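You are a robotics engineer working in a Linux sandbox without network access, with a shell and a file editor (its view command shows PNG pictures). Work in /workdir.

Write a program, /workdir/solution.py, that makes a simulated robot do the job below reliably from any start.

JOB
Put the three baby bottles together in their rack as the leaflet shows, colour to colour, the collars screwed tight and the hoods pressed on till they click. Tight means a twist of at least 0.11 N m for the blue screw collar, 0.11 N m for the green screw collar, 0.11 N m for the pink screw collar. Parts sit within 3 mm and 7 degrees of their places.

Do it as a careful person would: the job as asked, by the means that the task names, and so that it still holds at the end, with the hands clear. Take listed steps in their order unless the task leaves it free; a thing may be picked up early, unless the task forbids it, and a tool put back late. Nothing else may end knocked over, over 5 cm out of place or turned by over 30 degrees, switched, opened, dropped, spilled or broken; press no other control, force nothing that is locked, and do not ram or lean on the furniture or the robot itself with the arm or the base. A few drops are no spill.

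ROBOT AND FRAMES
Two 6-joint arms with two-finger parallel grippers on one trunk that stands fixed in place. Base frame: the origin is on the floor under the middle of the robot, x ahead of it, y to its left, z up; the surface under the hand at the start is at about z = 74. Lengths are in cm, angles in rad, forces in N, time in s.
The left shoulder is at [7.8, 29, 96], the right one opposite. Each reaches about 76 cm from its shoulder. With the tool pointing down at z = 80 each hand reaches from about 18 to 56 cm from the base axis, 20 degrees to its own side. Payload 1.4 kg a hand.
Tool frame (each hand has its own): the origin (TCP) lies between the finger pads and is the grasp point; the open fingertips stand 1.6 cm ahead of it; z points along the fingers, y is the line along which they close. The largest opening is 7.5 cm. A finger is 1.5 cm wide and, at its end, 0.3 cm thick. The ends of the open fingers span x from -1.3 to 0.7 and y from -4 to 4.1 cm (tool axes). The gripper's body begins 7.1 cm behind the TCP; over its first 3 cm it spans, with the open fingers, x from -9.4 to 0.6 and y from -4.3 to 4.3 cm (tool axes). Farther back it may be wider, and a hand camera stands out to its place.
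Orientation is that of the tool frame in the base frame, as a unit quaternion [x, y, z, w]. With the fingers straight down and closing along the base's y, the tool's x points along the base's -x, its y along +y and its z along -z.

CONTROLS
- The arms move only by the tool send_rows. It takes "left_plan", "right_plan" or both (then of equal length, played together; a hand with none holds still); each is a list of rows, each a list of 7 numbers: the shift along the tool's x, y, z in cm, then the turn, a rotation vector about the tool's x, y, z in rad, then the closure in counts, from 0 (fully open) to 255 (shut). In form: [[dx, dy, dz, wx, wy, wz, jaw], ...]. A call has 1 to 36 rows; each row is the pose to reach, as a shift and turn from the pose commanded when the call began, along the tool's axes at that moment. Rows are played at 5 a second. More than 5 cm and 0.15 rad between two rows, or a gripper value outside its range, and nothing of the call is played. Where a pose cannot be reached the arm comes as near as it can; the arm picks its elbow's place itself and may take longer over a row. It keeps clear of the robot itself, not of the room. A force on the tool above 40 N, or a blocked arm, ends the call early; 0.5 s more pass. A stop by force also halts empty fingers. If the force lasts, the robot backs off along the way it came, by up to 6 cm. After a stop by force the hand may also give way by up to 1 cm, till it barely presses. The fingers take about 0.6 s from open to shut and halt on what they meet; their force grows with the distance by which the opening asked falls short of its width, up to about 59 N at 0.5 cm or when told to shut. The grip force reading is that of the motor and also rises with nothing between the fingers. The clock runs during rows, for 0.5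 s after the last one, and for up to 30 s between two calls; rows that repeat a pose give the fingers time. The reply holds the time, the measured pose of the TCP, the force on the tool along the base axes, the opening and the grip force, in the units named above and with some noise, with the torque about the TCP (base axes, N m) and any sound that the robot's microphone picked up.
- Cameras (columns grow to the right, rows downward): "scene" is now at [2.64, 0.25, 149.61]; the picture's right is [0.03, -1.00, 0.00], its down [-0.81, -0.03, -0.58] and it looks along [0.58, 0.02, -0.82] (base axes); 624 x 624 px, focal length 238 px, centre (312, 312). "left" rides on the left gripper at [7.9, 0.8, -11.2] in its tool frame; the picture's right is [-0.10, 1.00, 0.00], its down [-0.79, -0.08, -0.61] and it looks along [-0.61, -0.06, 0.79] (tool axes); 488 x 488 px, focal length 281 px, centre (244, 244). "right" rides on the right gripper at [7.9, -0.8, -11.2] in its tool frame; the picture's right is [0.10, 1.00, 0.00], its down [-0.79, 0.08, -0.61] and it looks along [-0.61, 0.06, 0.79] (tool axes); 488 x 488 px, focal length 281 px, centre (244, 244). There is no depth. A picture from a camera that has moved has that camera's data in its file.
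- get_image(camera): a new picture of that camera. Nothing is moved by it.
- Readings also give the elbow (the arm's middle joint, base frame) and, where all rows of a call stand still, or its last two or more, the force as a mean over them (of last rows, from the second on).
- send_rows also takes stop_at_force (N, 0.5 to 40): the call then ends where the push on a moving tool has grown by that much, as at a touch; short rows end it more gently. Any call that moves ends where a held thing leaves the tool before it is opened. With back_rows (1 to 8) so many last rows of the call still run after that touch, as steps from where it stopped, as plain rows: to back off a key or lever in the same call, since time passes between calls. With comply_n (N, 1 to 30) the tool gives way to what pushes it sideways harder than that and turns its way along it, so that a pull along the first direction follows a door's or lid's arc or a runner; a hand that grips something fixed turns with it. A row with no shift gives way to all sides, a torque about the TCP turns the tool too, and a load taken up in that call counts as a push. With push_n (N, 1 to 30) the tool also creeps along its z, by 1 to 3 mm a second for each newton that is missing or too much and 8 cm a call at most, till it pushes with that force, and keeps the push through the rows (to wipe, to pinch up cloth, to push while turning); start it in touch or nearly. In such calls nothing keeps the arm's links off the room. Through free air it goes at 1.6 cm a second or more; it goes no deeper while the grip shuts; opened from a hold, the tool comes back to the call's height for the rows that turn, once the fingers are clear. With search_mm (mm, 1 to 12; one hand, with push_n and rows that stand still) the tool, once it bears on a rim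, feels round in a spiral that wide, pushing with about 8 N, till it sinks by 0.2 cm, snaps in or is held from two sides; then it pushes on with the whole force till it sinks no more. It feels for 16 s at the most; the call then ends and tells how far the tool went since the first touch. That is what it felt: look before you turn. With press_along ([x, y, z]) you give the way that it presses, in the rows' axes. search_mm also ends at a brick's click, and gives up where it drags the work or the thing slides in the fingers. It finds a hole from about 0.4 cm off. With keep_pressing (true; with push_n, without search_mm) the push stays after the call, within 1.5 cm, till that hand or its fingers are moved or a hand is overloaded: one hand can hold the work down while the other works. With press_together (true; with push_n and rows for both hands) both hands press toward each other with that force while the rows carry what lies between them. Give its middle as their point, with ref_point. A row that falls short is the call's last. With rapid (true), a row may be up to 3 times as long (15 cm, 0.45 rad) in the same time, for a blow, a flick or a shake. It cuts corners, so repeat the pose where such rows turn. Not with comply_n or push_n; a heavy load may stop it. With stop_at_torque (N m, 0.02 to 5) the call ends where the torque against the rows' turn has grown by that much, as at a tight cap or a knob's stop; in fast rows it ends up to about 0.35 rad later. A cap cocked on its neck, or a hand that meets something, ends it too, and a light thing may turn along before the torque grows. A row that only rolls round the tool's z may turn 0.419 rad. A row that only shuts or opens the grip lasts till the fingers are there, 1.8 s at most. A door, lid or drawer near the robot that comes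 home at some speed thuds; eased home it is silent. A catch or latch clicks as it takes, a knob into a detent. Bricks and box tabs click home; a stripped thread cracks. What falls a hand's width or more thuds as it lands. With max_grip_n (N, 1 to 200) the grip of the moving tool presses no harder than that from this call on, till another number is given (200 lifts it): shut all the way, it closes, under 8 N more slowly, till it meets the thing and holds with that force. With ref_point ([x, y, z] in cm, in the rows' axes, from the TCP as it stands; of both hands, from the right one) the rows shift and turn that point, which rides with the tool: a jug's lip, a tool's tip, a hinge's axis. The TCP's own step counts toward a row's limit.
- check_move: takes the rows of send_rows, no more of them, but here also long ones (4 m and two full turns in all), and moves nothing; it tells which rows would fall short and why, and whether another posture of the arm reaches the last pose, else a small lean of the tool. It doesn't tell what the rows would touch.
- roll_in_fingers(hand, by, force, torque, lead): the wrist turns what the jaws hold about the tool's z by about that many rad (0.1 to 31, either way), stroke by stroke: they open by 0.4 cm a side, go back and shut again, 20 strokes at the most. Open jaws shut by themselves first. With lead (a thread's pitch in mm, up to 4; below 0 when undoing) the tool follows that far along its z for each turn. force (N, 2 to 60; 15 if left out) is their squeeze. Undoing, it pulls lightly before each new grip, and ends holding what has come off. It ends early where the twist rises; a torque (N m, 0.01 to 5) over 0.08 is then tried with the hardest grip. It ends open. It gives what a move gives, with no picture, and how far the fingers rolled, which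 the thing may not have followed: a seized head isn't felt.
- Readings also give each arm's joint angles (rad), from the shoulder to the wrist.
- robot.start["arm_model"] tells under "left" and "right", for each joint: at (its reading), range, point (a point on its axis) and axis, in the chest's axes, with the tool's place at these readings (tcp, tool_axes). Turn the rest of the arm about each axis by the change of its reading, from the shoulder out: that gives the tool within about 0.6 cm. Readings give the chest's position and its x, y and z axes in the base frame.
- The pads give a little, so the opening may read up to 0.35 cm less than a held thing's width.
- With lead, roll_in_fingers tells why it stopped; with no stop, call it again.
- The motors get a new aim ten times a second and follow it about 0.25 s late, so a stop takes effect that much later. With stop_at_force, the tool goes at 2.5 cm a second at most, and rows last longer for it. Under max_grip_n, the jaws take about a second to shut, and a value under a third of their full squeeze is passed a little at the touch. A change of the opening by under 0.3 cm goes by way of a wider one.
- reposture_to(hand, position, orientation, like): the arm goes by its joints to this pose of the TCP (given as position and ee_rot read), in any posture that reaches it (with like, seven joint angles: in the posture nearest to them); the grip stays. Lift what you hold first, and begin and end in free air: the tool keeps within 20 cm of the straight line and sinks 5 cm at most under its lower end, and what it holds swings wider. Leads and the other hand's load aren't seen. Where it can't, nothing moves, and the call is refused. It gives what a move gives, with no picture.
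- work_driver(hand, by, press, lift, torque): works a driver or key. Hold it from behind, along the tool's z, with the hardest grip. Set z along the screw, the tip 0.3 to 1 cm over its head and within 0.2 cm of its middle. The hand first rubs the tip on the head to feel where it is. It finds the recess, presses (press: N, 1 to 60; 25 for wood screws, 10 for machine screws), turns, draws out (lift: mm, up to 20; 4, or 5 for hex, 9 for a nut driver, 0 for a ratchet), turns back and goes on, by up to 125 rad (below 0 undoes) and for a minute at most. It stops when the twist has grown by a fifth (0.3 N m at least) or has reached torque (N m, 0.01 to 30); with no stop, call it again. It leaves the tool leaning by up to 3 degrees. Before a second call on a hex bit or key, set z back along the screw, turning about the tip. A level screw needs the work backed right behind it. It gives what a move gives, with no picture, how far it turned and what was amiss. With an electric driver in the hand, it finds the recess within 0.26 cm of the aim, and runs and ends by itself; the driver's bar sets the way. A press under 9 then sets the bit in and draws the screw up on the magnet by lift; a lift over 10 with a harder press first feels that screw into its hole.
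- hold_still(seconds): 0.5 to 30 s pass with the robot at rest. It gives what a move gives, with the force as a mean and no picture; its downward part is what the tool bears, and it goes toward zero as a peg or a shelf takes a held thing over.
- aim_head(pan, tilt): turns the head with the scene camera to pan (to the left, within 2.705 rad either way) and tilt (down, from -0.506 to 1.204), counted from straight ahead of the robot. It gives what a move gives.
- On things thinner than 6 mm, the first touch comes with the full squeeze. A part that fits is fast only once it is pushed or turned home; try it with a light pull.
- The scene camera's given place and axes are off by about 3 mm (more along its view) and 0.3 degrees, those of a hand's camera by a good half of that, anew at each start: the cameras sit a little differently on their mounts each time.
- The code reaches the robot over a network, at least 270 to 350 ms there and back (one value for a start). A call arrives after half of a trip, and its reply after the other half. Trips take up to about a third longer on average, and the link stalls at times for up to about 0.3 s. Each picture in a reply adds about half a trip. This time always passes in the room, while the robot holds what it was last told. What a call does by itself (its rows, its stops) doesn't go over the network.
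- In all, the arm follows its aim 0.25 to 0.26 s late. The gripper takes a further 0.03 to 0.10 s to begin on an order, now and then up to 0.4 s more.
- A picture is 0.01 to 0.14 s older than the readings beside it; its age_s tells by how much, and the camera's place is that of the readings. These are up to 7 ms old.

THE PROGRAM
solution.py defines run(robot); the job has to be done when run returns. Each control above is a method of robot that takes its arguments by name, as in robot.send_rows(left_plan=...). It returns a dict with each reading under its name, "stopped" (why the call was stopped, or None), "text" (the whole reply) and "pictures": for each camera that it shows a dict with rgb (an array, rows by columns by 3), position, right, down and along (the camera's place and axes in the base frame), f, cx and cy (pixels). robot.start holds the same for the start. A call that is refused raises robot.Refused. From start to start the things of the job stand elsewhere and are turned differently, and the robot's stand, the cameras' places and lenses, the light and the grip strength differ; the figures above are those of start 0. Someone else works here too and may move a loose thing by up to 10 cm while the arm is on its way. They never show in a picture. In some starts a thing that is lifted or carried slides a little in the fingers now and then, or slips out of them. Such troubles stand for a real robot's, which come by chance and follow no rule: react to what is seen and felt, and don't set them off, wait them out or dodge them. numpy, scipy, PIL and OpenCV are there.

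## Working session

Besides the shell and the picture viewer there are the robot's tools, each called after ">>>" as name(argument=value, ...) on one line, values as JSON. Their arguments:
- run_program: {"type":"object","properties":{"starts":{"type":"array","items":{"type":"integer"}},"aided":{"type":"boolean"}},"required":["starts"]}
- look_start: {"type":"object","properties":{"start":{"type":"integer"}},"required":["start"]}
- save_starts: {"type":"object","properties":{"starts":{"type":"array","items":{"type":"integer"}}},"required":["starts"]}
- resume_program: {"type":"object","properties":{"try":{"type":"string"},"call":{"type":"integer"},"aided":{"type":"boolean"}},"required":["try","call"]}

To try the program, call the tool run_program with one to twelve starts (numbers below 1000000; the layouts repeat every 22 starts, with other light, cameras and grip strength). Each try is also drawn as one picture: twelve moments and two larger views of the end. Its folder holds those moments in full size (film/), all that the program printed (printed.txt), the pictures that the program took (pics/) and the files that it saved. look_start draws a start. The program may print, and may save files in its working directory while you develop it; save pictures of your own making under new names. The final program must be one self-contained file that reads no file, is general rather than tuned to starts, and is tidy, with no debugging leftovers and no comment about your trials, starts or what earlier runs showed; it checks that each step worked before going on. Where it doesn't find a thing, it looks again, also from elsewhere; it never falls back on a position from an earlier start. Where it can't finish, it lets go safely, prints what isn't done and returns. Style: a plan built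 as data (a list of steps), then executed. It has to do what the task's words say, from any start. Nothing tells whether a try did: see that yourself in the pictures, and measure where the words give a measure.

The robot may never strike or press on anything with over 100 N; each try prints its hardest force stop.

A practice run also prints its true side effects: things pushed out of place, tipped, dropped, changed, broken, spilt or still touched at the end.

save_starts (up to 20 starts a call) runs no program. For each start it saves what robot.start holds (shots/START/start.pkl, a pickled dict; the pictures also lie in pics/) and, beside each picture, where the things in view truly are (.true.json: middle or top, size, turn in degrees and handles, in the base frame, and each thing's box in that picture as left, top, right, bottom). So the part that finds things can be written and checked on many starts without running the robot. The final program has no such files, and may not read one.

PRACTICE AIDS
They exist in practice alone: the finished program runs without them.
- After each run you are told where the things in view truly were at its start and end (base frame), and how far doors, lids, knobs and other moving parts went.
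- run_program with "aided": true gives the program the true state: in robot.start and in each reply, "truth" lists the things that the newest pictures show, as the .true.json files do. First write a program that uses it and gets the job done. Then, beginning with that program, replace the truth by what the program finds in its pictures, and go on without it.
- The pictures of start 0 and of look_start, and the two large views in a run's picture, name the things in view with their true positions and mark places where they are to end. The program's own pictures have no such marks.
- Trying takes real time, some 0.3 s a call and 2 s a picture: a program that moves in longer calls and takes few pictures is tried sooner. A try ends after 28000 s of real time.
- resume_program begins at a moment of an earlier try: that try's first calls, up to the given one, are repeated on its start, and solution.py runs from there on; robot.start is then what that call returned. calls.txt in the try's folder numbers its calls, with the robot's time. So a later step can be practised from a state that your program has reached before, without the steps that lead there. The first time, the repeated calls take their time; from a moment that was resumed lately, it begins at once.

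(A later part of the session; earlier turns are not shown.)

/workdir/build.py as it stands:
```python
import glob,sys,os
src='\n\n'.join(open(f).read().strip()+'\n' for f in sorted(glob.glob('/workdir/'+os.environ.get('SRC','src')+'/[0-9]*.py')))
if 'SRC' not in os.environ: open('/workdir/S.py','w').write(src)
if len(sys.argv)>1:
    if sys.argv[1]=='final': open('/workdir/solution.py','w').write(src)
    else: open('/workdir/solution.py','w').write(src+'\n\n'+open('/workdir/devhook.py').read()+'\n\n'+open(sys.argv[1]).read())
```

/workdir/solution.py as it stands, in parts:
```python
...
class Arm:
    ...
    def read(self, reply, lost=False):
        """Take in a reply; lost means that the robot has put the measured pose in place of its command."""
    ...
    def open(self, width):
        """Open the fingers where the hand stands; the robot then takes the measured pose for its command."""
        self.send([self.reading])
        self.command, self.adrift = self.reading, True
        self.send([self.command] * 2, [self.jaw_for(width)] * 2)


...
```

```bash
cd /workdir && cat tmp/x6.py; cat tmp/sum.sh; cat tmp/seg.sh; cat devhook.py
```

```text
_send = Arm.send
DROP = dict(rng=None, picks=0, at={}, sends=0)
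_attach = World.attach
def attach(w, arm, thing, spread):
    if DROP['rng'] is None:
        DROP['rng'] = r = np.random.default_rng(int(abs(ROBOT[0].start['left_position'][0]) * 1000))
        DROP['at'] = {int(k): int(r.choice([0, 1, 1, 1, 2])) for k in r.choice(np.arange(1, 19), 3, replace=False)}
        log('DROPS', DROP['at'])
    DROP['picks'] += 1; DROP['sends'] = 0
    _attach(w, arm, thing, spread)
World.attach = attach
def send(arm, commands, jaws=None, **o):
    if arm.held and arm.jaw == 255 and len(commands) > 2 and (jaws is None or min(jaws) == 255):
        DROP['sends'] += 1
        if DROP['at'].get(DROP['picks']) == DROP['sends'] - 1:
            part = commands[:max(2, int(len(commands) * DROP['rng'].uniform(0.2, 1)))]
            _send(arm, part)
            log('FORCED DROP', arm.held, arm.held.middle())
            _send(arm, [arm.command] * 3, [arm.jaw_for(min(7.5, arm.width + 2.5))] * 3)
            _send(arm, [arm.command] * 2, [255] * 2)
            arm.read(ROBOT[0].last, lost=True)
            raise Trouble('the arm was stopped: the held thing left the tool')
    _send(arm, commands, jaws, **o)
Arm.send = send
#!/bin/bash
for d in /workdir/runs/$1*; do echo "== $(basename $d) $(grep ^END $d/log.txt)"; grep -E "^(TROUBLE|CRASH)|!!|FLIP.*TAKEN" $d/log.txt | grep -v "heard: snap" | sed -E 's/  +/ /g' | cut -c1-150 | head -${2:-14}; done
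#!/bin/bash
# seg.sh run from to : compact log between call numbers
awk -v a=$2 -v b=$3 '{ if (match($0,/#[0-9]+/)) n=substr($0,RSTART+1,RLENGTH-1)+0; if (n>=a && n<=b) print }' runs/$1/log.txt | sed -E 's/ F \[[^]]*\] T \[[^]]*\]//; s/ dw \[[^]]*\]//; s/ t=[0-9.]+//; s/  +/ /g; s/\[ /[/g; s/ \]/]/g' | cut -c1-${4:-200}
# ---- development hook ----
import pickle, os, time as _time, traceback, zlib
np.set_printoptions(precision=2, suppress=True, linewidth=200)
import sys as _sys, types as _types
_S = _types.ModuleType('S'); _sys.modules['S'] = _S
for _n, _v in list(globals().items()):
    if isinstance(_v, type) and _v.__module__ == __name__:
        _v.__module__ = 'S'; setattr(_S, _n, _v)
LOG = open('log.txt', 'a', buffering=1)
def log(*a): print(*a, file=LOG)
class Rec:
    def __init__(s, r, n=0): s.r = r; s.start = r.start; s.Refused = r.Refused; s.n = n; s.t = 0; s.truth = None; s.f = open('calls.pkl', 'ab')
    def __getattr__(s, k):
        def call(**a):
            try: r = getattr(s.r, k)(**a)
            except s.Refused as e: log(f'  #{s.n} !! REFUSED', k, e); raise
            s.n += 1; s.t = r.get('time', s.t)
            if r.get('truth') and k == 'get_image': s.truth = r['truth']
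            extra = [l for l in r['text'].split('\n') if not l.startswith(('left_', 'right_', 'time', 'chest', 'head', 'left joints', 'right joints', 'taken'))]
            if extra or r.get('stopped'): log(f'  #{s.n} t={s.t} !!', r.get('stopped') or '', *extra)
            s.last = r
            return r
        return call
def _shared(): return dict(SHAPES, RING=RING, POST=POST, PLATE=PLATE, BOARD=BOARD, LEAFLET=LEAFLET)
def snapshot(obj, name):
    ids = {id(v): k for k, v in _shared().items()}
    class P(pickle.Pickler):
        def persistent_id(s, o): return 'robot' if isinstance(o, Rec) else ids.get(id(o))
    with open(name, 'wb') as f: P(f).dump(obj)
def restore(name, robot=None):
    class U(pickle.Unpickler):
        def persistent_load(s, k): return robot if k == 'robot' else _shared()[k]
    return U(open(name, 'rb')).load()
def overlay(fit, rgb, sc=2):
    v = fit.view; im = cv2.resize(np.ascontiguousarray(rgb[..., ::-1]), None, fx=sc, fy=sc, interpolation=cv2.INTER_CUBIC)
    for t in fit.things:
        P = fit.edges(t)[0]
        if len(P):
            col = (0, 0, 255) if fit.support.get(t, 0) < .5 else (0, 255, 255)
            for a, b in (v.project(P) + .5) * sc:
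                if 0 <= a < im.shape[1] - 1 and 0 <= b < im.shape[0] - 1: im[int(b):int(b) + 2, int(a):int(a) + 2] = col
    return im
_follow = Arm.follow
def follow(s, path, load=0.0, *a, **k):
    q0, sag = s.q, s.extra_lead.copy(); _follow(s, path, load, *a, **k)
    pickle.dump(dict(n=s.robot.n, arm=s.name, q0=q0, path=np.array(path), cmd=s.command, q=s.q, sag=sag, reading=s.reading, load=load, F=s.force, T=s.torque, held=str(s.held)), s.robot.f); s.robot.f.flush()
    d = difference(s.tool(path[-1]), s.tool())
    log(f'  #{s.robot.n} t={s.robot.t} {s.name[0]} {len(path)}r at', pos(s.tool()), 'miss', d[:3], 'dq', np.round((s.q - path[-1]) * 1e3).astype(int), 'F', s.force, 'T', s.torque, 'w', s.width)
Arm.follow = follow
_view = World.view
PIC = [None]
def view(s, arm=None):
    os.makedirs('snap', exist_ok=True); rob = s.robot
    v = _view(s, arm); p = PIC[0] = rob.last['pictures'][arm.name if arm else 'scene']
    snapshot((s, arm, dict(p, rgb=cv2.imencode('.png', p['rgb'])[1]), rob.truth), f'snap/{rob.n:04d}.pkl')
    return v
World.view = view
_commit = Fit.commit
def tilt_of(T): return np.degrees(angle_between(T[:3, 2], UP))
def commit(s):
    _commit(s); w = s.view; rob = ROBOT[0]
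    cv2.imwrite(f'snap/{rob.n:04d}.jpg', overlay(s, PIC[0]['rgb']))
    msg = ''
    if w.arm:
        d = w.arm.error_map(w.q) @ s.total[s.estimate.blocks[w.arm]]; msg = f'{w.arm.name[0]} dp {d[:3]} dw {np.degrees(d[3:]).round(1)}'
    moved = [f'{t}:{s.total[s.estimate.blocks[t]][:3]}/{np.degrees(norm(s.total[s.estimate.blocks[t]][3:])):.0f}d s{s.support[t]:.2f}n{s.count[t]}' for t in sorted(s.things, key=lambda t: t is not FOCUS[0]) if t is FOCUS[0] or norm(s.total[s.estimate.blocks[t]][:3]) > .3]
    log(f'  #{rob.n} LOOK q={s.quality():.2f} n={sum(s.count.values())}', msg, *moved[:3], truth_note(FOCUS[0]))
Fit.commit = commit
ROBOT = [None]; FOCUS = [None]
def kind_of(n): return 'hood' if 'hood' in n else n.split()[-1]
def truth_note(thing):
    if thing is None: return ''
    c = [t for t in ROBOT[0].truth or [] if kind_of(t['name']) == thing.kind and norm(thing.middle() - t['centre']) < 4]
    return ' '.join(f"ERR {thing.middle() - t['centre']} t{tilt_of(thing.pose()):.0f}/{t['tilt']}" for t in c)
def wrap(cls, name, before=None, after=None):
    f = getattr(cls, name)
    def g(*a, **k):
        if before: before(*a)
        r = f(*a, **k)
        if after: after(r, *a)
        return r
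    setattr(cls, name, g)
def say(leg): return f"{leg.arm.name} lean {np.degrees(np.arctan2(-leg.grip[2,0],-leg.grip[2,2])):.0f} w{leg.width:.2f} d{leg.doubt:g} final {leg.final} fall {leg.fall:.2f} rest {pos(leg.rest)} t{tilt_of(leg.rest):.0f}"
def focus(j, t, leg, *a, what=''): FOCUS[0] = t; log(what, t, t.middle(), f't{tilt_of(t.pose()):.0f}', say(leg))
for _n in ('pick', 'set_down', 'set_in'): wrap(Job, _n, lambda *a, _n=_n: focus(*a, what=_n.upper()))
for _n in ('screw', 'press'): wrap(Job, _n, lambda j, k, c: FOCUS.__setitem__(0, j.stacks[c][k]))
wrap(Planner, 'cheapest', after=lambda r, p: r[0] > 7 and log(f'   plan {p.thing} cost {r[0]:.1f} legs {len(r[1])} sites {len(p.sites)}'))
wrap(Job, 'seek', after=lambda r, j, t, v, rad_, least: log(f'   seek {t} r{rad_} -> {r:.2f}', t.middle(), f't{tilt_of(t.pose()):.0f}'))
wrap(Job, 'sits', after=lambda r, j, t, c, *a: log('   sits', r, t, t.middle() - pos(j.seat_of(t.kind, c)) - t.shape.middle, f't{tilt_of(t.pose()):.1f}', *a))
wrap(Arm, 'dip', before=lambda a, p, d: a.held and log('   DIP', np.array(d), 'offset', JOB[0].offset_now(a.held)), after=lambda r, a, p, d: a.held and log('   dipped', JOB[0].offset_now(a.held)))
wrap(Arm, 'wriggle', before=lambda a, g, f: log('   WRIGGLE'))
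wrap(Job, 'draw_near', before=lambda j, t: (FOCUS.__setitem__(0, t), log('DRAW', t, t.middle())))
wrap(Job, 'inspect', after=lambda r, j, t: log('INSPECTED', t, t.middle(), f't{tilt_of(t.pose()):.0f}', truth_note(t)))
wrap(Job, 'let_go', before=lambda j, a: log('LET_GO', a.held))
JOB = [None]; COL = [None]
wrap(Job, 'enter', before=lambda j, t, leg, c, g: (JOB.__setitem__(0, j), COL.__setitem__(0, c)), after=lambda r, j, t, *a: log('   ENTER', t, r))
Job.offset_now = lambda j, t: t.point(0) - pos(j.seat_of(t.kind, COL[0]))
_second = World.second_guess
def second_guess(s, fit, doubted, item, cov, merit, *flip):
    m = merit(fit); r = _second(s, fit, doubted, item, cov, merit, *flip); log(f'   second guess {"FLIP " * len(flip)}{item if isinstance(item, Thing) else "arm"} {m:.2f} ->', f'{merit(r):.2f} TAKEN' if r is not fit else 'kept'); return r
World.second_guess = second_guess
wrap(Job, 'stance_at', after=lambda r, *a: log('   stance', r[0].name, f'lean {np.degrees(np.arccos(-r[1][2,2])):.0f}', np.degrees(r[2][[0, -1]])))
wrap(Arm, 'close', after=lambda r, a, f: log(f'  #{a.robot.n} closed', a.width, a.robot.last.get(a.name + '_grasp_force')))
wrap(Job, 'search', after=lambda r, j: log('FOUND', *[f'{t}{t.middle()[:2].round().astype(int)}t{tilt_of(t.pose()):.0f}' for t in j.world.things if t.kind in SHAPES and not t.seated], 'MISSING', dict(j.missing())))
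_attempt = attempt
def attempt(job, skill, *a):
    n = job.robot.n; log('STEP', skill, *a, f'#{n} t={job.robot.t} cpu={_time.process_time():.0f}')
    snapshot((job, (skill, *a)), f'step{n:04d}.pkl')
    r = _attempt(job, skill, *a)
    if r: log('TROUBLE', skill, *a, r); log(''.join(traceback.format_tb(r.__traceback__)[1:]).count('\n') and ' < '.join(f'{f.name}:{f.lineno}' for f in traceback.extract_tb(r.__traceback__) if f.name != 'g'))
    return r
_run = run
def run(robot):
    ROBOT[0] = Rec(robot)
    try: _run(ROBOT[0])
    except Exception as e: log('CRASH', traceback.format_exc()); print('CRASH', repr(e))
    log('END', f't={ROBOT[0].t} cpu={_time.process_time():.0f}', 'MB', __import__('resource').getrusage(0).ru_maxrss // 1024)
def resume(robot, run_, n, until=None):
    rob = ROBOT[0] = Rec(robot, n); job, step = restore(f'/workdir/runs/{run_}/step{n:04d}.pkl', rob)
    job.world.floor, job.world.berth = TABLE, 0
    for t in job.world.things: t.inspections = getattr(t, 'inspections', 0)
    if run_ < '047':
        for a in job.world.arms:
            job.world.estimate.reset(a.mount, np.r_[0.2, 0.2, 0.3, rad([0.17] * 3)]); a.extremes[:4, :3] = grid([0.6, -0.65], [-0.35, 0.35], [1.58])
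    if until is False: return job
    plan = [s for s in PLAN[max(0, (PLAN.index(step) - 1) // 3 * 3 + 1):until] if s.skill != 'seat' and PLAN.index(s) >= PLAN.index(step) or s.skill == 'seat' and s.kind not in job.stacks[s.colour]]
    log('UNDONE', execute(job, plan)); attempt(job, 'finish')
```

```bash
cd /workdir && python3 build.py tmp/none.py && python3 -c "import ast;ast.parse(open('solution.py').read())" && df -h /workdir | tail -1 && du -sh runs
```

```text
/dev/vda        252G   19G   63G  23% /
16G	runs
```

>>> run_program(starts=[200,203,204,205,206,209,210,213,215,216,217,220])

```text
start 200: the program ran to its end; ended at 1566 s after 736 calls; force stops 0; side effects: none; picture: runs/055_start200/film.png
truly, at the start (base frame, cm): blue baby bottle middle [33.4, 28.1, 79.7], turned -83.0 degrees; vent tube middle [40.3, 9.0, 75.3], turned -8.0 degrees; vent insert middle [38.2, -8.8, 74.9], turned 93.0 degrees; bottle teat middle [32.9, -1.2, 76.3], turned -36.0 degrees; green baby bottle middle [44.1, 22.9, 79.7], turned 26.0 degrees; vent tube middle [35.6, 37.3, 75.9], turned -81.0 degrees; vent insert middle [59.7, 48.9, 74.9], turned 148.0 degrees; bottle teat middle [36.8, -15.4, 76.3], turned 115.0 degrees; pink baby bottle middle [55.3, 36.5, 79.7], turned -159.0 degrees; vent tube middle [60.2, 27.5, 76.1], turned 23.0 degrees; vent insert middle [50.6, 20.3, 75.7], turned -75.0 degrees; bottle teat middle [74.4, -44.9, 76.3], turned -144.0 degrees; blue screw collar middle [49.5, -31.6, 76.1], turned 52.0 degrees; blue teat hood middle [47.7, -22.7, 77.2], turned -73.0 degrees; green screw collar middle [42.1, -30.2, 76.1], turned 2.0 degrees; green teat hood middle [79.0, -35.0, 76.4], turned 106.0 degrees
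truly, at the end (base frame, cm): blue baby bottle middle [51.6, 7.2, 79.7], turned 33.0 degrees; vent tube middle [51.4, -2.0, 81.3], turned 139.0 degrees; bottle teat middle [51.5, 7.2, 87.1], turned 129.0 degrees; green baby bottle middle [51.4, -2.1, 79.7], turned 77.0 degrees; vent tube middle [51.6, 7.1, 81.3], turned -95.0 degrees; bottle teat middle [51.4, -2.0, 87.1], turned -170.0 degrees; pink baby bottle middle [51.4, -11.3, 79.7], turned -72.0 degrees; vent tube middle [51.3, -11.3, 81.3], turned -141.0 degrees; blue screw collar middle [51.6, 7.2, 84.8], turned -133.0 degrees; blue teat hood middle [51.6, 7.2, 87.8], turned -51.0 degrees; green screw collar middle [51.4, -2.1, 84.8], turned 102.0 degrees; green teat hood middle [51.4, -2.1, 87.8], turned 134.0 degrees; pink screw collar middle [51.4, -11.3, 84.8], turned 38.0 degrees; pink teat hood middle [51.4, -11.3, 87.8], turned 157.0 degrees

start 203: the program ran to its end; ended at 1704 s after 812 calls; force stops 0; side effects: none; picture: runs/055_start203/film.png
truly, at the start (base frame, cm): blue baby bottle middle [78.3, 26.2, 78.9], turned 21.0 degrees; vent tube middle [65.5, 38.0, 75.3], turned -4.0 degrees; vent insert middle [43.2, -5.3, 74.9], turned -65.0 degrees; bottle teat middle [32.7, -51.8, 76.7], turned -96.0 degrees; green baby bottle middle [59.9, 45.5, 78.9], turned 74.0 degrees; vent tube middle [38.4, 9.7, 75.7], turned -52.0 degrees; vent insert middle [31.2, 16.6, 74.9], turned -35.0 degrees; bottle teat middle [45.0, -27.3, 77.1], turned 149.0 degrees; pink baby bottle middle [47.5, 49.3, 78.9], turned 110.0 degrees; vent tube middle [55.1, 11.5, 75.7], turned 127.0 degrees; vent insert middle [44.3, 14.3, 75.7], turned -45.0 degrees; bottle teat middle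 [31.5, -37.1, 76.8], turned 69.0 degrees; blue screw collar middle [46.5, -36.4, 76.1], turned 21.0 degrees; blue teat hood middle [53.0, -51.9, 76.8], turned -105.0 degrees; green screw collar middle [57.6, -39.3, 76.1], turned 176.0 degrees; green teat hood middle [74.4, -54.1, 76.4], turned -105.0 degrees
truly, at the end (base frame, cm): blue baby bottle middle [51.7, 2.1, 79.7], turned -114.0 degrees; vent tube middle [51.6, -16.2, 81.3], turned -114.0 degrees; bottle teat middle [51.4, -7.2, 87.1], turned -51.0 degrees; green baby bottle middle [51.5, -7.2, 79.7], turned 49.0 degrees; vent tube middle [51.8, 2.1, 81.3], turned -87.0 degrees; bottle teat middle [51.7, 2.1, 87.1], turned 33.0 degrees; pink baby bottle middle [51.6, -16.3, 79.7], turned -144.0 degrees; vent tube middle [51.4, -7.2, 81.3], turned 111.0 degrees; blue screw collar middle [51.7, 2.1, 84.8], turned -86.0 degrees; blue teat hood middle [51.7, 2.1, 87.8], turned -32.0 degrees; green screw collar middle [51.5, -7.2, 84.8], turned -111.0 degrees; green teat hood middle [51.5, -7.2, 87.8], turned -44.0 degrees; pink screw collar middle [51.6, -16.3, 84.8], turned -9.0 degrees; pink teat hood middle [51.6, -16.3, 87.8], turned -59.0 degrees
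seat hood (blue): the way is out of reach

start 204: the simulator could not run this start; take another

start 205: the program ran to its end; ended at 1867 s after 842 calls; force stops 0; side effects: none; picture: runs/055_start205/film.png
truly, at the start (base frame, cm): blue baby bottle middle [46.8, 35.3, 79.7], turned -40.0 degrees; vent tube middle [59.4, 14.8, 75.7], turned 13.0 degrees; vent insert middle [31.5, -1.2, 74.9], turned -134.0 degrees; bottle teat middle [38.2, -5.5, 76.3], turned -87.0 degrees; green baby bottle middle [71.6, 36.4, 76.5], turned -85.0 degrees; vent tube middle [34.0, 22.7, 75.7], turned 139.0 degrees; vent insert middle [62.3, 44.6, 74.9], turned 82.0 degrees; pink baby bottle middle [52.4, 18.0, 79.7], turned 157.0 degrees; vent tube middle [37.3, 3.5, 75.3], turned 165.0 degrees; vent insert middle [43.9, 16.3, 75.7], turned -34.0 degrees; bottle teat middle [36.8, -12.6, 76.3], turned -11.0 degrees; blue screw collar middle [45.4, -45.8, 75.9], turned 6.0 degrees; green screw collar middle [78.7, -45.0, 75.3], turned -97.0 degrees; green teat hood middle [38.6, -30.2, 77.2], turned 151.0 degrees; pink screw collar middle [34.5, -19.7, 75.8], turned -51.0 degrees; pink teat hood middle [31.3, -39.0, 76.8], turned 40.0 degrees
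truly, at the end (base frame, cm): blue baby bottle middle [51.6, 7.2, 79.7], turned 77.0 degrees; vent tube middle [51.4, -11.2, 81.3], turned -148.0 degrees; green baby bottle middle [51.6, -2.0, 79.7], turned 60.0 degrees; vent tube middle [51.7, 7.1, 81.3], turned -157.0 degrees; pink baby bottle middle [51.5, -11.2, 79.7], turned -103.0 degrees; vent tube middle [51.5, -2.1, 81.3], turned -119.0 degrees; blue screw collar middle [51.6, 7.2, 84.8], turned -69.0 degrees; blue teat hood middle [51.6, 7.2, 87.8], turned -158.0 degrees; green screw collar middle [51.6, -2.0, 84.8], turned 144.0 degrees; green teat hood middle [51.6, -2.0, 87.8], turned 179.0 degrees; pink screw collar middle [51.5, -11.2, 84.8], turned 16.0 degrees; pink teat hood middle [51.5, -11.2, 87.8], turned 106.0 degrees
seat hood (pink): the way is out of reach

start 206: the program ran to its end; ended at 1625 s after 745 calls; force stops 0; side effects: none; picture: runs/055_start206/film.png
truly, at the start (base frame, cm): blue baby bottle middle [41.1, 51.2, 79.7], turned 47.0 degrees; vent tube middle [63.3, 38.2, 75.7], turned -26.0 degrees; vent insert middle [35.6, 17.9, 74.9], turned -32.0 degrees; bottle teat middle [39.5, 10.9, 76.3], turned 167.0 degrees; green baby bottle middle [61.7, 22.0, 78.9], turned 100.0 degrees; vent tube middle [30.4, 35.9, 75.3], turned 1.0 degrees; bottle teat middle [42.5, -28.7, 77.1], turned 44.0 degrees; pink baby bottle middle [47.9, 31.8, 79.7], turned -77.0 degrees; vent tube middle [40.0, 31.9, 76.1], turned -81.0 degrees; vent insert middle [42.2, 21.0, 74.9], turned 97.0 degrees; bottle teat middle [51.4, -22.4, 77.1], turned 172.0 degrees; blue screw collar middle [48.6, -49.8, 75.3], turned 0.0 degrees; blue teat hood middle [46.7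, -40.6, 76.4], turned -141.0 degrees; green screw collar middle [31.9, -18.2, 75.8], turned 62.0 degrees; green teat hood middle [40.5, -8.8, 76.9], turned -2.0 degrees; pink screw collar middle [41.6, 2.9, 75.3], turned 177.0 degrees
truly, at the end (base frame, cm): blue baby bottle middle [51.5, 17.2, 79.7], turned 144.0 degrees; vent tube middle [51.5, 7.9, 81.3], turned 158.0 degrees; green baby bottle middle [51.6, 7.9, 79.7], turned -97.0 degrees; vent tube middle [51.4, -1.2, 81.3], turned -11.0 degrees; pink baby bottle middle [51.4, -1.3, 79.7], turned 87.0 degrees; blue screw collar middle [51.5, 17.2, 84.8], turned -158.0 degrees; blue teat hood middle [51.5, 17.2, 87.8], turned -80.0 degrees; green screw collar middle [51.6, 7.9, 84.8], turned -133.0 degrees; green teat hood middle [51.6, 7.9, 87.8], turned 44.0 degrees; pink screw collar middle [51.4, -1.3, 84.8], turned 6.0 degrees; pink teat hood middle [51.4, -1.3, 87.8], turned 46.0 degrees

start 209: the simulator could not run this start; take another

start 210: the simulator could not run this start; take another

start 213: the simulator could not run this start; take another

start 215: the simulator could not run this start; take another

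start 216: the simulator could not run this start; take another

start 217: the simulator could not run this start; take another

start 220: the simulator could not run this start; take another
```

```bash
cd /workdir; ls -d runs/055*; bash tmp/sum.sh 055 8; for s in 204 209 210 220; do echo "-- $s"; ls runs/055_start$s 2>/dev/null | head -12 | tr '\n' ' '; tail -n 3 runs/055_start$s/log.txt 2>/dev/null | cut -c1-200; cat runs/055_start$s/printed.txt 2>/dev/null | head -5; done; free -m; df -h /workdir /tmp | head
```

```text
runs/055_start200
runs/055_start203
runs/055_start204
runs/055_start205
runs/055_start206
runs/055_start209
runs/055_start210
runs/055_start213
runs/055_start215
runs/055_start216
runs/055_start217
runs/055_start220
== 055_start200 END t=1565.6 cpu=233 MB 377
== 055_start203 END t=1703.5 cpu=236 MB 377
TROUBLE seat hood blue the way is out of reach
== 055_start204 
== 055_start205 END t=1867.2 cpu=290 MB 399
TROUBLE seat hood pink the way is out of reach
== 055_start206 END t=1624.5 cpu=209 MB 405
== 055_start209 
== 055_start210 
== 055_start213 
== 055_start215 
== 055_start216 
== 055_start217 
== 055_start220 
-- 204
calls.pkl log.txt pics printed.txt snap solution.py step0000.pkl   #30 LOOK q=0.82 n=415 r dp [ 0.08 -0.13  0.  ] dw [ 0.  -0.1 -0. ] 
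  #31 t=53.2 r 8r at [ 19.2  -11.45  93.33] miss [-0.12  0.2   0.29] dq [ -2  -6 -10   3 -15 -16] F [2.1 2.9 1.3] T [0.05 0.12 0.11] w 7.53
  #32 LOOK q=0.83 n=455 r dp [-0.41 -0.11  0.01] dw [-0.1 -0.  -0.2] 
-- 209
calls.pkl log.txt pics printed.txt snap solution.py step0000.pkl   #30 LOOK q=0.80 n=387 r dp [-0.11 -0.05  0.02] dw [ 0.  -0.2 -0.1] 
  #31 t=50.2 r 8r at [ 24.67 -15.16  93.03] miss [-0.01  0.19 -0.01] dq [ -3  -1  -1  -8 -13 -17] F [2.5 4.  1.6] T [-0.09  0.18  0.07] w 7.5
  #32 LOOK q=0.84 n=475 r dp [-0.31  0.06 -0.09] dw [-0.1 -0.8 -0.2] 
-- 210
calls.pkl log.txt pics printed.txt snap solution.py step0000.pkl   #30 LOOK q=0.84 n=375 r dp [ 0.08 -0.05  0.05] dw [-0.3  0.3 -0.1] 
  #31 t=51.4 r 8r at [ 31.9  -17.64  93.07] miss [-0.26 -0.14  0.04] dq [ -2 -11   5   5  -9 -14] F [3.9 2.8 2. ] T [-0.05  0.17  0.15] w 7.49
  #32 LOOK q=0.83 n=491 r dp [ 0.28 -0.1  -0.17] dw [-0.4 -0.5 -0.4] 
-- 220
calls.pkl log.txt pics printed.txt snap solution.py step0000.pkl   #30 LOOK q=0.81 n=412 r dp [-0.01  0.01  0.06] dw [ 0.1 -0.3  0.2] 
  #31 t=50.4 r 8r at [29.64 -9.39 93.04] miss [-0.07  0.11 -0.  ] dq [ 0  4 -7  6 -9 -6] F [3.9 4.7 1.4] T [-0.1   0.16  0.13] w 7.49
  #32 LOOK q=0.87 n=460 r dp [-0.45  0.27  0.01] dw [-0.1 -0.6 -0.2] 
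               total        used        free      shared  buff/cache   available
Mem:            3987         497        2699          13        1095        3490
Swap:              0           0           0
Filesystem      Size  Used Avail Use% Mounted on
/dev/vda        252G   20G   62G  24% /
/dev/vda        252G   20G   62G  24% /
```

```bash
cd /workdir && cat src/45_find.py
```

```text
# ---------------------------------------------------------------------------
# Finding the furniture and the loose parts in pictures.
# ---------------------------------------------------------------------------

RING_PITCH, POST_PITCH = 9.3, 9.5

# The ways in which a part can rest: the tilt of its axis (degrees) and how unlikely that is.
STANCES = {
    "bottle": [(0, 0), (90, 0.02), (180, 0.05)],
    "tube": [(78.5, 0), (180, 0.05)],
    "insert": [(0, 0), (180, 0.01), (74, 0.035), (90, 0.055)],
    "teat": [(0, 0), (106, 0.04)],
    "collar": [(0, 0), (180, 0.04), (90, 0.04)],
    "hood": [(0, 0), (180, 0.07), (90, 0.06)],
}


def find_flat(view, thing, span, turn_span=0.1):
    """Slide and turn a piece of furniture, within these spans, to where the picture shows it best."""
    for blur, step, turn in ((2.5, 1.0, 0.07), (1.3, 0.4, 0.025), (0.7, 0.15, 0.008)):
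        points, tangents, tints = view.outline(thing, spacing=3)
        normals = view.normals(apply(thing.local, points), tangents @ axes(thing.local).T)[1]
        steps, turns = (size * np.arange(-round(limit / size), round(limit / size) + 1) for size, limit in ((step, span), (turn, turn_span)))
        poses = displaced(thing.local, grid(steps, steps, [0], [0], [0], turns))
        scores = np.concatenate([view.agreement(view.project(apply(part, points)), normals, tints, blur).mean(1)
                                 for part in np.array_split(poses, 1 + len(poses) // 400)])
        thing.local, span, turn_span = poses[scores.argmax()], 2 * step, turn
    return scores.max()


def floor_under(points, furniture):
    """The height of the table, or of the board or plate on it, under each point."""
    floor = np.full(points.shape[:-1], TABLE)
    for thing in furniture:
        inside = (abs(apply(inv(thing.local), points)[..., :2]) < thing.shape.half[:2]).all(-1)
        floor[inside] = TABLE + thing.shape.height
    return floor


def rested(shape, poses, furniture):
    """The poses, raised or lowered till the shape just touches the floor."""
    points = apply(poses, np.vstack([shape.rims, shape.skin]))
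    return shift(0, 0, (floor_under(points, furniture) - points[..., 2]).max(-1)) @ poses


def on_the_level(shape, poses, furniture):
    feet = apply(poses, shape.rims[::3])
    return np.ptp(floor_under(feet + 0.4 * unit(feet - feet.mean(-2, keepdims=True)), furniture), axis=-1) == 0


def settled(kind, poses, furniture):
    """The poses as the floor would have them: clear of any step, a part takes one of its stances."""
    shape, stances, axis = SHAPES[kind], rad([tilt for tilt, _ in STANCES[kind]]), poses[..., :3, 2]
    centre, tilt = shift(0, 0, shape.ball[0]), angle_between(axis, UP)
    turn = (stances[abs(tilt[..., None] - stances).argmin(-1)] - tilt) * on_the_level(shape, poses, furniture)
    moves = np.concatenate([0 * axis, unit(np.cross(UP, axis)) * turn[..., None]], -1)
    return rested(shape, displaced(poses @ centre, moves) @ inv(centre), furniture)


def stance_poses(kind):
    """Every resting attitude of a part, with its ball at the origin, and how unlikely each is."""
    rows = np.array([(heading, rad(tilt), odds) for tilt, odds in STANCES[kind]
                     for heading in np.linspace(0, 2 * np.pi, 24 if 0 < tilt < 180 else 1, endpoint=False)])
    return rot(2, rows[:, 0]) @ rot(1, rows[:, 1]) @ shift(0, 0, -SHAPES[kind].ball[0]), rows[:, 2]


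class Finder:
    """Looks for loose parts in a few pictures; known things hide what lies behind them."""

    def __init__(self, views, furniture, known, spots):
        self.views, self.furniture, self.known = views, furniture, list(known)
        self.spots = spots + UP * (floor_under(spots, furniture) - spots[:, 2])[:, None]
        self.random = np.random.default_rng(0)

    def blobs(self, thing, height):
        """How much a ball of the thing's tint seems to float at this height over each spot."""
        centres, tints = self.spots + height * UP, thing.pieces[0].tints
        tint = tints[BAND if thing.shape.band else BODY]
        turns = np.linspace(0, 2 * np.pi, 12, endpoint=False)
        normals = np.stack([np.cos(turns), np.sin(turns)], 1)
        total, weights = np.zeros(len(centres)), np.full(len(centres), 2.0)
        for view in self.views:
            shown = np.flatnonzero(view.shows(centres))
            if len(shown):
                scale, pixels = view.scale(centres[shown]), view.project(centres[shown])[:, None]
                rim = thing.shape.ball[1] * scale[:, None, None] * normals
                like = likeness(unlikeness(view.blurred(2.5)[1], tint), tint).astype("f4")
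                filled = sum(share * view.sample(like, pixels + part * rim) for part, share in ((0.45, 0.35), (0.8, 0.35), (1.4, -0.7)))
                rimmed = view.agreement(pixels + rim, normals, tints[BODY], view.blur_for(centres[shown].mean(0), 0.2 * thing.shape.ball[1]))
                total[shown] += np.minimum(scale, 8) * (filled * (1 if thing.shape.band else 0.5) + rimmed).mean(1)
                weights[shown] += np.minimum(scale, 8)
        return total / weights

    def witnesses(self, point):
        """The pictures that show a point best."""
        around = point + grid([-2, 2], [-2, 2], [0])
        worth = [(view.shows(around) & ~view.hidden(around, self.known)).mean() ** 2 * min(view.scale(point), 10) for view in self.views]
        return [self.views[k] for k in np.argsort(worth)[::-1][:3] if worth[k] >= 0.2 * max(worth)]

    def scores(self, thing, poses, views, length, slide=0):
        """The mean agreement of the thing's edges at each of some poses close to its own; from close by, a small part is looked at more sharply."""
        total, count = np.zeros(len(poses)), 12.0
        for view in views:
            points, tangents, tints = view.outline(thing, self.known, 3.0 if length < 0.3 else 4.5)
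            if len(points):
                normals = view.normals(apply(thing.local, points), tangents @ axes(thing.local).T)[1]
                slides = grid(*[np.arange(-slide, slide + 1)] * 2) * 0.08 * view.scale(thing.middle())
                pixels = view.project(apply(poses, points)) + slides[:, None, None]
                weights = np.where(tints.any(1), 1, 0.5)
                blur = view.blur_for(thing.middle(), length * min(1, 5.5 * thing.shape.ball[1] ** 2 / view.scale(thing.middle())))
                total += (view.agreement(pixels, normals, tints, blur) @ weights).max(0)
                count += weights.sum()
        return total / count

    def polish(self, thing, views):
        """Shift and tilt a thing on the floor till it fits best; it prefers to lie low."""
        centre = shift(0, 0, thing.shape.ball[0])
        for size, length in ((1, 0.35), (0.6, 0.35), (0.5, 0.18), (0.25, 0.18)):
            moves = self.random.normal(size=(90, 6)) * size * [0.4, 0.4, 0, 0.12, 0.12, 0.1] * np.minimum(np.arange(90), 1)[:, None]
            moves[::2, 3:5] = 0
            poses = settled(thing.kind, displaced(thing.local @ centre, moves) @ inv(centre), self.furniture)
            thing.local = poses[(self.scores(thing, poses, views, length) - 0.12 * pos(poses @ centre)[:, 2]).argmax()]
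        return self.score(thing, views)

    def score(self, thing, views):
        return self.scores(thing, thing.local[None], views, 0.15, slide=3)[0]

    def taken(self, points, radius):
        """Whether a ball of this radius at each point would sit in a known thing."""
        taken = np.zeros(points.shape[:-1], bool)
        for thing in self.known:
            for piece in thing.pieces:
                if isinstance(piece.shape, Lathe):
                    height, size = piece.shape.ball or (2.0, piece.shape.radius)
                    local = apply(inv(thing.pose() @ piece.offset), points.reshape(-1, 3)).reshape(points.shape)
                    taken |= (norm(local - height * UP) < 0.7 * (size + radius)) | piece.shape.holds(local)
        return taken

    def best_at(self, kind, colour, centres):
        """The best fit of a part whose ball is about over the centre given for each of its stances, with its score."""
        views, trials = self.witnesses(centres.mean(0) + 2 * UP), []
        for attitude, odds, centre in zip(*stance_poses(kind), centres):
            thing = Thing(kind, rested(SHAPES[kind], shift(centre) @ attitude, self.furniture), colour)
            poses = shift(grid(*[np.arange(-2, 3) * 0.2 * thing.shape.ball[1]] * 2, [0])) @ thing.local
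            scores = self.scores(thing, poses, views, 0.35)
            thing.local = poses[scores.argmax()]
            trials.append((scores.max() - odds, odds, thing))
        trials = sorted(trials, key=lambda trial: -trial[0])[:4]
        return max(((self.polish(thing, views) - odds, thing) for score, odds, thing in trials if score >= trials[0][0] - 0.08),
                   key=lambda trial: trial[0])

    def band_fits(self, thing):
        """Whether the thing's band, if it has one, shows the thing's own colour."""
        if not thing.shape.band:
            return True
        points, tint = apply(thing.local, Lathe.circles([(thing.shape.radius + 0.02, np.mean(thing.shape.band))], 0.4)), np.zeros(2)
        for view in self.witnesses(thing.middle()):
            tint += (view.shows(points) & ~view.hidden(points, self.known + [thing])) @ view.sample(view.tones, view.project(points))[:, 1:]
        return thing.colour == max(COLOURS, key=lambda colour: unit(np.array(TINTS[colour])) @ tint)

    def find(self, kind, colour, count=1, least=0.36):
        """Up to count parts of one sort."""
        probe, trials = Thing(kind, np.eye(4), colour), []
        heights = np.round(-apply(stance_poses(kind)[0], probe.shape.rims)[..., 2].min(1) * 2) / 2
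        maps = {height: self.blobs(probe, height) * ~self.taken(self.spots + height * UP, probe.shape.ball[1]) for height in set(heights)}
        best = np.max(list(maps.values()), 0)
        for _ in range(20 + 6 * count):
            if best.max() < 0.05 or sum(score > 0.55 for score, _ in trials) >= count:
                break
            near = np.flatnonzero(norm((self.spots - self.spots[best.argmax()])[:, :2]) < 2.5)
            best[near] = 0
            score, thing = self.best_at(kind, colour, self.spots[[near[maps[height][near].argmax()] for height in heights]])
            if 0.3 < score < 0.5:
                second = self.best_at(kind, colour, np.tile(thing.point(thing.shape.ball[0]) * [1, 1, 0] + TABLE * UP, (len(heights), 1)))
                score, thing = max((score, thing), second, key=lambda trial: trial[0])
            ball = thing.point(thing.shape.ball[0])
            rivals = [trial for trial in trials if norm(trial[1].point(thing.shape.ball[0]) - ball) < 1.5 * thing.shape.ball[1]
                      or norm(trial[1].middle() - thing.middle()) < 2]
            free = norm((self.spots - ball)[:, :2]).min() < 1 and not self.taken(ball, thing.shape.ball[1])
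            if score > max([least] + [rival for rival, _ in rivals]) and free and self.band_fits(thing):
                trials = [trial for trial in trials if trial not in rivals] + [(score, thing)]
        trials.sort(key=lambda trial: -trial[0])
        self.known += [thing for _, thing in trials[:count]]
        return [thing for _, thing in trials[:count]]
```

```bash
cd /workdir && for d in runs/047* runs/050* runs/054*; do echo "$(basename $d) $(grep -m2 ^STEP $d/log.txt | tail -1 | grep -o '#.*')"; done | paste - - - | head -12; cat tmp/svall.sh; cat tmp/sv.py 2>/dev/null | head -60; cat dev.py | head -40
```

```text
047_start100 #27 t=43.8 cpu=19	047_start102 #27 t=46.3 cpu=29	047_start103 #27 t=44.1 cpu=19
047_start106 #27 t=42.9 cpu=43	047_start108 #27 t=42.8 cpu=45	047_start109 #27 t=45.2 cpu=39
047_start91 #27 t=44.3 cpu=24	047_start93 #27 t=44.8 cpu=22	047_start94 #27 t=46.6 cpu=39
047_start95 #27 t=44.1 cpu=34	047_start96 #27 t=43.6 cpu=32	047_start99 #27 t=46.3 cpu=19
050_start116 #49 t=115.8 cpu=46	050_start138 #49 t=113.6 cpu=55	050_start160 #49 t=110.8 cpu=37
050_start182 #27 t=45.7 cpu=27	050_start72 #49 t=118.1 cpu=54	050_start94 #27 t=46.3 cpu=27
054_start110 #32 t=47.7 cpu=35	054_start111 #32 t=48.6 cpu=18	054_start114 #32 t=48.8 cpu=37
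054_start119 #32 t=52.2 cpu=31	054_start120 #32 t=51.3 cpu=32	054_start126 #32 t=48.6 cpu=28
cd /workdir; python3 build.py; cd tmp; (python3 sv.py 0 $@ > a.txt 2>&1 & python3 sv.py 1 $@ > b.txt 2>&1; wait); sort -n a.txt b.txt | cut -c1-330
from dev import *
import time
def get(s):
    w,pics,U=restore(f'/workdir/data/sv/{s}.pkl'); views=[]
    for p,arm,m in pics:
        rgb=cv2.imdecode(p['rgb'],1); v=View(dict(p,rgb=rgb),m,arm); v.rgb=rgb; views.append(v)
    return w,views,U
def all_starts(): return sorted(int(os.path.basename(f)[:-4]) for f in glob.glob('/workdir/data/sv/*.pkl'))
def do(s):
    w,views,U=get(s); t0=time.time(); F=Finder(views,w.furniture,w.things,w.spots(0.6)); found=[]
    for (k,c),n in PARTS.items(): found+=F.find(k,c,n,0.42)
    out=[];used=set()
    for t in found:
        m=[(i,u) for i,u in enumerate(U) if kind_of(u['name'])==t.kind and norm(t.middle()-u['centre'])<2.2]
        F.known.remove(t); sc=F.score(t,F.witnesses(t.middle())); F.known.append(t)
        tilt=np.degrees(angle_between(t.local[:3,2],UP))
        if not m and t.colour=='pink' and t.kind!='bottle' and sc>0.55: continue
        if not m: out.append(f'FALSE? {t}{t.middle()[:2].round()} t{tilt:.0f} s{sc:.2f}')
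        else:
            used.add(m[0][0]);u=m[0][1]
            if abs(tilt-u['tilt'])>20 or (t.kind!='bottle' and u['tilt']>20 and u['tilt']<160 and angle_between(t.local[:3,2],true_pose(u)[:3,2])>0.4): out.append(f'pose {t}{t.middle()[:2].round()} t{tilt:.0f}/{u["tilt"]}')
            elif sc<0.48: out.append(f'weak {t} {sc:.2f}')
    out+=[f"MISSED {u['name']}{u['centre']} t{u['tilt']}" for i,u in enumerate(U) if i not in used]
    print(s,f'{len(found)}/{len(U)} {time.time()-t0:.0f}s',*out,sep=' | ',flush=True)
if __name__=='__main__':
    for s in ([int(a) for a in sys.argv[2:]] or all_starts())[int(sys.argv[1])::2]: do(s)
"""offline helpers"""
import sys; sys.path.insert(0,'/workdir')
import S, pickle, glob, os
from S import *
np.set_printoptions(precision=2, suppress=True, linewidth=200)
def _shared(): return dict(SHAPES, RING=RING, POST=POST, PLATE=PLATE, BOARD=BOARD, LEAFLET=LEAFLET)
def restore(name, robot=None):
    class U(pickle.Unpickler):
        def persistent_load(s, k): return robot if k == 'robot' else _shared()[k]
    return U(open(name, 'rb')).load()
def load(name):
    """world, view (as before the fit), truth"""
    w, arm, p, truth = restore(name)
    p = dict(p, rgb=cv2.imdecode(p['rgb'], 1)); v = View(p, arm.mount if arm else w.head, arm); v.rgb = p['rgb']
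    return w, v, truth
def calls(run):
    out = []
    with open(f'/workdir/runs/{run}/calls.pkl', 'rb') as f:
        while True:
            try: out.append(pickle.load(f))
            except EOFError: return out
def side_view(v, pose, r=3.4, z0=-.5, z1=11.5, k=60):
    """picture resampled on the plane through the thing's axis, facing the camera"""
    eye = apply(inv(pose), v.eye[None])[0]; b = np.arctan2(eye[1], eye[0])
    Z, R = np.meshgrid(np.arange(z1, z0, -1 / k), np.arange(-r, r, 1 / k), indexing='ij')
    d = np.hypot(*eye[:2]); c = abs(R) / d
    a = b + np.sign(R) * np.arccos(c)
    P = np.stack([abs(R) * np.cos(a), abs(R) * np.sin(a), Z], -1)
    px = v.project(apply(pose, P.reshape(-1, 3))).reshape(R.shape + (2,)).astype('f4')
    im = cv2.remap(v.rgb[..., ::-1].copy(), px, None, cv2.INTER_CUBIC)
    for z in range(int(np.ceil(z0)), int(z1) + 1):
        y = int((z1 - z) * k); cv2.line(im, (0, y), (12, y), (0, 255, 255)); cv2.putText(im, str(z), (12, y + 4), 0, .4, (0, 255, 255))
    for x in range(-int(r), int(r) + 1):
        X = int((x + r) * k); cv2.line(im, (X, 0), (X, 12), (0, 255, 255))
    return im
def kind_of(n): return 'hood' if 'hood' in n else n.split()[-1]
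def true_pose(t):
    T = rot(2, rad(t['yaw'])) @ rot(0, rad(t['tilt'])) if t['tilt'] else np.eye(4)
    return shift(t['centre']) @ T @ shift(0, 0, -t['size'][2] / 2)
def survey_dir(s): return glob.glob(f'/workdir/runs/02[23]_start{s}')[0]
```

```bash
cd /workdir && cat src/30_view.py; head -30 src/10_geometry.py
```

```text
# ---------------------------------------------------------------------------
# Pictures, and one Gaussian estimate of all poses that they correct.
# ---------------------------------------------------------------------------

BLURS = (5, 2.5, 1.3, 0.7)


def likeness(distance, tint):
    return 1 / (1 + (distance / (0.06 + 0.3 * norm(tint))) ** 2)


def unlikeness(colours, tints):
    """How far colours (a tint and its glare) lie from tints; glare bleaches the pale teats."""
    pale = norm(tints - TINTS["teat"]) < 0.01
    return norm(colours[..., :2] - tints.astype("f4")) * (1 - 0.75 * pale * colours[..., 2])


def camera_pose(picture):
    u, _, vt = np.linalg.svd(np.array([picture["right"], picture["down"], picture["along"]]).T)
    pose = shift(picture["position"])
    pose[:3, :3] = u @ vt
    return pose


class Estimate:
    """The joint covariance of everything that can be nudged."""

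    def __init__(self):
        self.blocks, self.cov = {}, np.zeros((0, 0))

    def reset(self, item, cov):
        """Forget what was known of item."""
        if item not in self.blocks:
            self.blocks[item] = slice(len(self.cov), len(self.cov) + len(cov))
            self.cov = np.pad(self.cov, (0, len(cov)))
        self.loosen(item, cov, keep=0.0)

    def loosen(self, item, cov, keep=1.0):
        block = self.blocks[item]
        self.cov[block] *= np.reshape(keep, (-1, 1))
        self.cov[:, block] *= keep
        self.cov[block, block] += (np.diag(np.square(cov)) if np.ndim(cov) == 1 else cov) + 1e-10 * np.eye(len(cov))

    def of(self, item):
        return self.cov[self.blocks[item], self.blocks[item]]

    def nudge(self, d):
        for item, block in self.blocks.items():
            item.nudge(d[block])


class Mount:
    """How a camera sits off its given place, in its own axes, and the tint that it gives to grey."""

    def __init__(self):
        self.offset, self.grey = np.eye(4), None

    def nudge(self, d):
        self.offset = displaced(self.offset, d)


class View:
    """One picture. With an arm it is that hand's, and follows the estimate of the hand's pose."""

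    def __init__(self, picture, mount, arm=None):
        self.mount, self.arm, self.held = mount, arm, arm and arm.held
        self.given = arm.camera if arm else camera_pose(picture)
        if arm:
            self.q, self.width = arm.q.copy(), arm.width
        self.f, self.centre, self.size = picture["f"], np.array([picture["cx"], picture["cy"]]) - 0.5, len(picture["rgb"])
        r, g, b = np.moveaxis(np.log(cv2.GaussianBlur(picture["rgb"].astype("f4"), (0, 0), 0.6) + 12), -1, 0)
        self.tones = np.dstack([(r + g + b) / 3, 1.5 * (r - g), 1.2 * ((r + g) / 2 - b)])
        self.glare, self.blurs = np.clip((np.exp(b) - 207) / 30, 0, 1), {}
        self.locate()
        self.cover = np.zeros((self.size, self.size), "u1")
        if arm:
            self.mask_gripper()
        self.balance()

    def balance(self):
        """Take the camera's colour cast, as seen on the table, out of the tones."""
        if self.mount.grey is None:
            points = grid(np.arange(25, 75, 0.7), np.arange(-55, 55, 0.7), [TABLE])
            tints, grey = self.sample(self.tones, self.project(points[self.shows(points)]))[:, 1:], np.array([0.06, 0.13])
            for reach in (0.3, 0.15, 0.08, 0.05):
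                grey = np.median(tints[norm(tints - grey) < max(reach, np.percentile(norm(tints - grey), 5))], 0)
            self.mount.grey = grey
        self.tones[..., 1:] -= self.mount.grey

    def locate(self):
        self.tool = self.arm.tool(self.q) if self.arm else np.eye(4)
        self.pose = self.tool @ self.given @ self.mount.offset
        self.eye = pos(self.pose)

    def mask_gripper(self):
        """Mark the fingers with 1 and the gripper's body with 2."""
        body = grid([-9.7, 0.7], [-4.6, 4.6], [-5.4, -9.5])
        for value, hull in [(1, half) for half in np.split(finger_points(FINGER_HULL, self.width), 2)] + [(2, body)]:
            hull = cv2.convexHull(np.round(self.project(apply(self.tool, hull))).astype("i4"))
            cv2.fillConvexPoly(self.cover, hull, value)
            cv2.polylines(self.cover, [hull], True, value, 9)
        self.cover[int(0.82 * self.size):, int(0.15 * self.size):int(0.85 * self.size)] = 2

    def project(self, points, pose=None):
        local = apply(inv(self.pose if pose is None else pose), points)
        return self.centre + self.f * local[..., :2] / np.maximum(local[..., 2:], 0.5)

    def scale(self, points):
        """Pixels to the centimetre at these points."""
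        return self.f / norm(points - self.eye)

    def blur_for(self, point, length):
        return BLURS[abs(np.log(np.array(BLURS) / (length * self.scale(point)))).argmin()]

    def sample(self, image, pixels):
        flat = pixels.reshape(-1, pixels.shape[-2], 2).astype("f4")
        return cv2.remap(image, flat, None, cv2.INTER_LINEAR, borderMode=cv2.BORDER_REPLICATE).reshape(pixels.shape[:-1] + image.shape[2:])

    def shows(self, points):
        """Whether points fall in the picture and clear of the gripper."""
        pixels = self.project(points)
        inside = ((pixels > 3) & (pixels < self.size - 4)).all(-1) & ((points - self.eye) @ self.pose[:3, 2] > 2)
        column, row = np.moveaxis(np.clip(pixels + 0.5, 0, self.size - 1).astype(int), -1, 0)
        cover = self.cover[row, column]
        if self.arm:
            between = abs((points - pos(self.tool)) @ self.tool[:3, 1]) < self.width / 2 + 0.3 * (self.held is not None)
            cover = np.where((cover == 1) & between, 0, cover)
        return inside & (cover == 0)

    def normals(self, points, tangents):
        pixels = self.project(points)
        return pixels, unit(self.project(points + 0.01 * tangents) - pixels)[..., ::-1] * [1, -1]

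    def find_edges(self, pixels, normals, tints, reach):
        """Distance along each normal to the likeliest edge in the picture, and that edge's strength."""
        steps = np.arange(-reach - 2.5, reach + 2.6, 0.5)
        line, side = pixels[:, None] + normals[:, None] * steps[:, None], normals[:, None, ::-1] * [-1, 1]
        tones = sum(self.sample(self.tones, line + k * side) for k in (-1, 0, 1)) / 3
        unlike = norm(tones[..., 1:] - tints[:, None])
        sense = np.tanh((unlike[:, 8:] - unlike[:, :-8]) / 0.06) * tints.any(1)[:, None]
        slope = norm(tones[:, 2:] - tones[:, :-2]) + 1e-6
        left, inner, right = slope[:, 2:-4], slope[:, 3:-3], slope[:, 4:-2]
        score = ((inner >= left) & (inner > right)) * np.sqrt(np.minimum(inner, 0.2)) * np.exp(-0.5 * (steps[4:-4] / (0.8 * reach)) ** 2) * (1 + 0.5 * sense)
        best, each = score.argmax(1) + 3, np.arange(len(score))
        # Tones are logarithms, which pulls an edge toward its dark side; its place is taken from plain brightness.
        before, top, after = ((np.log(slope) + tones[:, 1:-1, 0])[each, best + k] for k in (-2, 0, 2))
        offset = np.clip(0.5 * (after - before) / np.maximum(2 * top - before - after, 0.15), -0.8, 0.8)
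        return steps[best + 1] + offset, slope[each, best] * (score.max(1) > 0)

    def blurred(self, blur):
        """The direction of the edges round each pixel, as a doubled angle, and the colour there."""
        if blur not in self.blurs:
            dx, dy = (cv2.Sobel(self.tones, -1, k, 1 - k) / 8 for k in (1, 0))
            xx, xy, yy = (dx * dx).sum(2), (dx * dy).sum(2), (dy * dy).sum(2)
            field = np.dstack([xx - yy, 2 * xy]) / (xx + yy + 0.03 ** 2)[..., None]
            self.blurs[blur] = cv2.GaussianBlur(field, (0, 0), blur), cv2.GaussianBlur(np.dstack([self.tones[..., 1:], self.glare]), (0, 0), 0.5 * blur)
        return self.blurs[blur]

    def agreement(self, pixels, normals, tints, blur):
        """How well edges lie on the picture's edges, with their own tint on the inner side."""
        field, colours = self.blurred(blur)
        found = self.sample(field, pixels)
        nx, ny = normals[..., 0], normals[..., 1]
        aligned = (nx * nx - ny * ny) * found[..., 0] + 2 * nx * ny * found[..., 1]
        outside, inside = (unlikeness(self.sample(colours, pixels + way * (0.5 + blur) * normals), tints) for way in (1, -1))
        tinted = np.maximum(np.tanh((outside - inside) / 0.06), -1.0 * (norm(tints) > 0.2)) * likeness(inside, tints)
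        return np.where(tints.any(-1), 0.6 * (aligned + tinted), aligned) * ((pixels > 0) & (pixels < self.size)).all(-1)

    def hidden(self, points, things):
        hidden = np.zeros(len(points), bool)
        for thing in things:
            for piece in thing.pieces:
                if isinstance(piece.shape, Lathe):
                    back = inv(thing.pose() @ piece.offset)
                    local, eye = apply(back, points), apply(back, self.eye[None])[0]
                    sight = unit(eye - local)
                    near = norm(piece.shape.middle - local) ** 2 - ((piece.shape.middle - local) * sight).sum(1) ** 2 < piece.shape.reach ** 2
                    if near.any():
                        hidden[near] |= piece.shape.hides(local[near], eye)
        return hidden

    def outline(self, thing, others=(), spacing=4.0):
        """Points and tangents, in the thing's own frame, and tints of the edges that this picture should show."""
        pose, found = thing.pose(), [np.zeros((0, 8))]
        for piece in thing.pieces:
            shape, eye = piece.shape, apply(inv(pose @ piece.offset), self.eye[None])[0]
            far = norm(eye - shape.middle)
            if far < shape.reach or angle_between((shape.middle - eye) @ axes(pose).T, self.pose[:3, 2]) < 0.9 + shape.reach / far:
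                points, tangents, sorts = shape.edges(eye, spacing * far / self.f)
                found.append(np.c_[points + pos(piece.offset), tangents, piece.tints[sorts]])
        found = np.vstack(found)
        found = found[self.shows(apply(pose, found[:, :3]))]
        found = found[~self.hidden(apply(pose, found[:, :3]), [other for other in others if other is not thing or len(thing.pieces) > 1])]
        cells = np.round(self.project(apply(pose, found[:, :3])) / (0.6 * spacing)) @ [1, 1000]
        found = found[np.sort(np.unique(cells, return_index=True)[1])]
        return found[:, :3], found[:, 3:6], found[:, 6:]
from collections import Counter, namedtuple
from contextlib import contextmanager, suppress

import cv2
import numpy as np
from scipy.optimize import linear_sum_assignment
from scipy.spatial import cKDTree
from scipy.spatial.transform import Rotation

cv2.setNumThreads(1)

# ---------------------------------------------------------------------------
# Poses are 4 x 4 matrices (cm); every helper takes whole stacks of them.
# ---------------------------------------------------------------------------

TABLE = 74.0
UP = np.array([0.0, 0.0, 1.0])
rad = np.radians


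class Trouble(Exception):
    """A step did not go as it should."""


def norm(v):
    return np.sqrt((np.asarray(v) ** 2).sum(-1))


def unit(v):
    return v / (norm(v)[..., None] + 1e-12)
```

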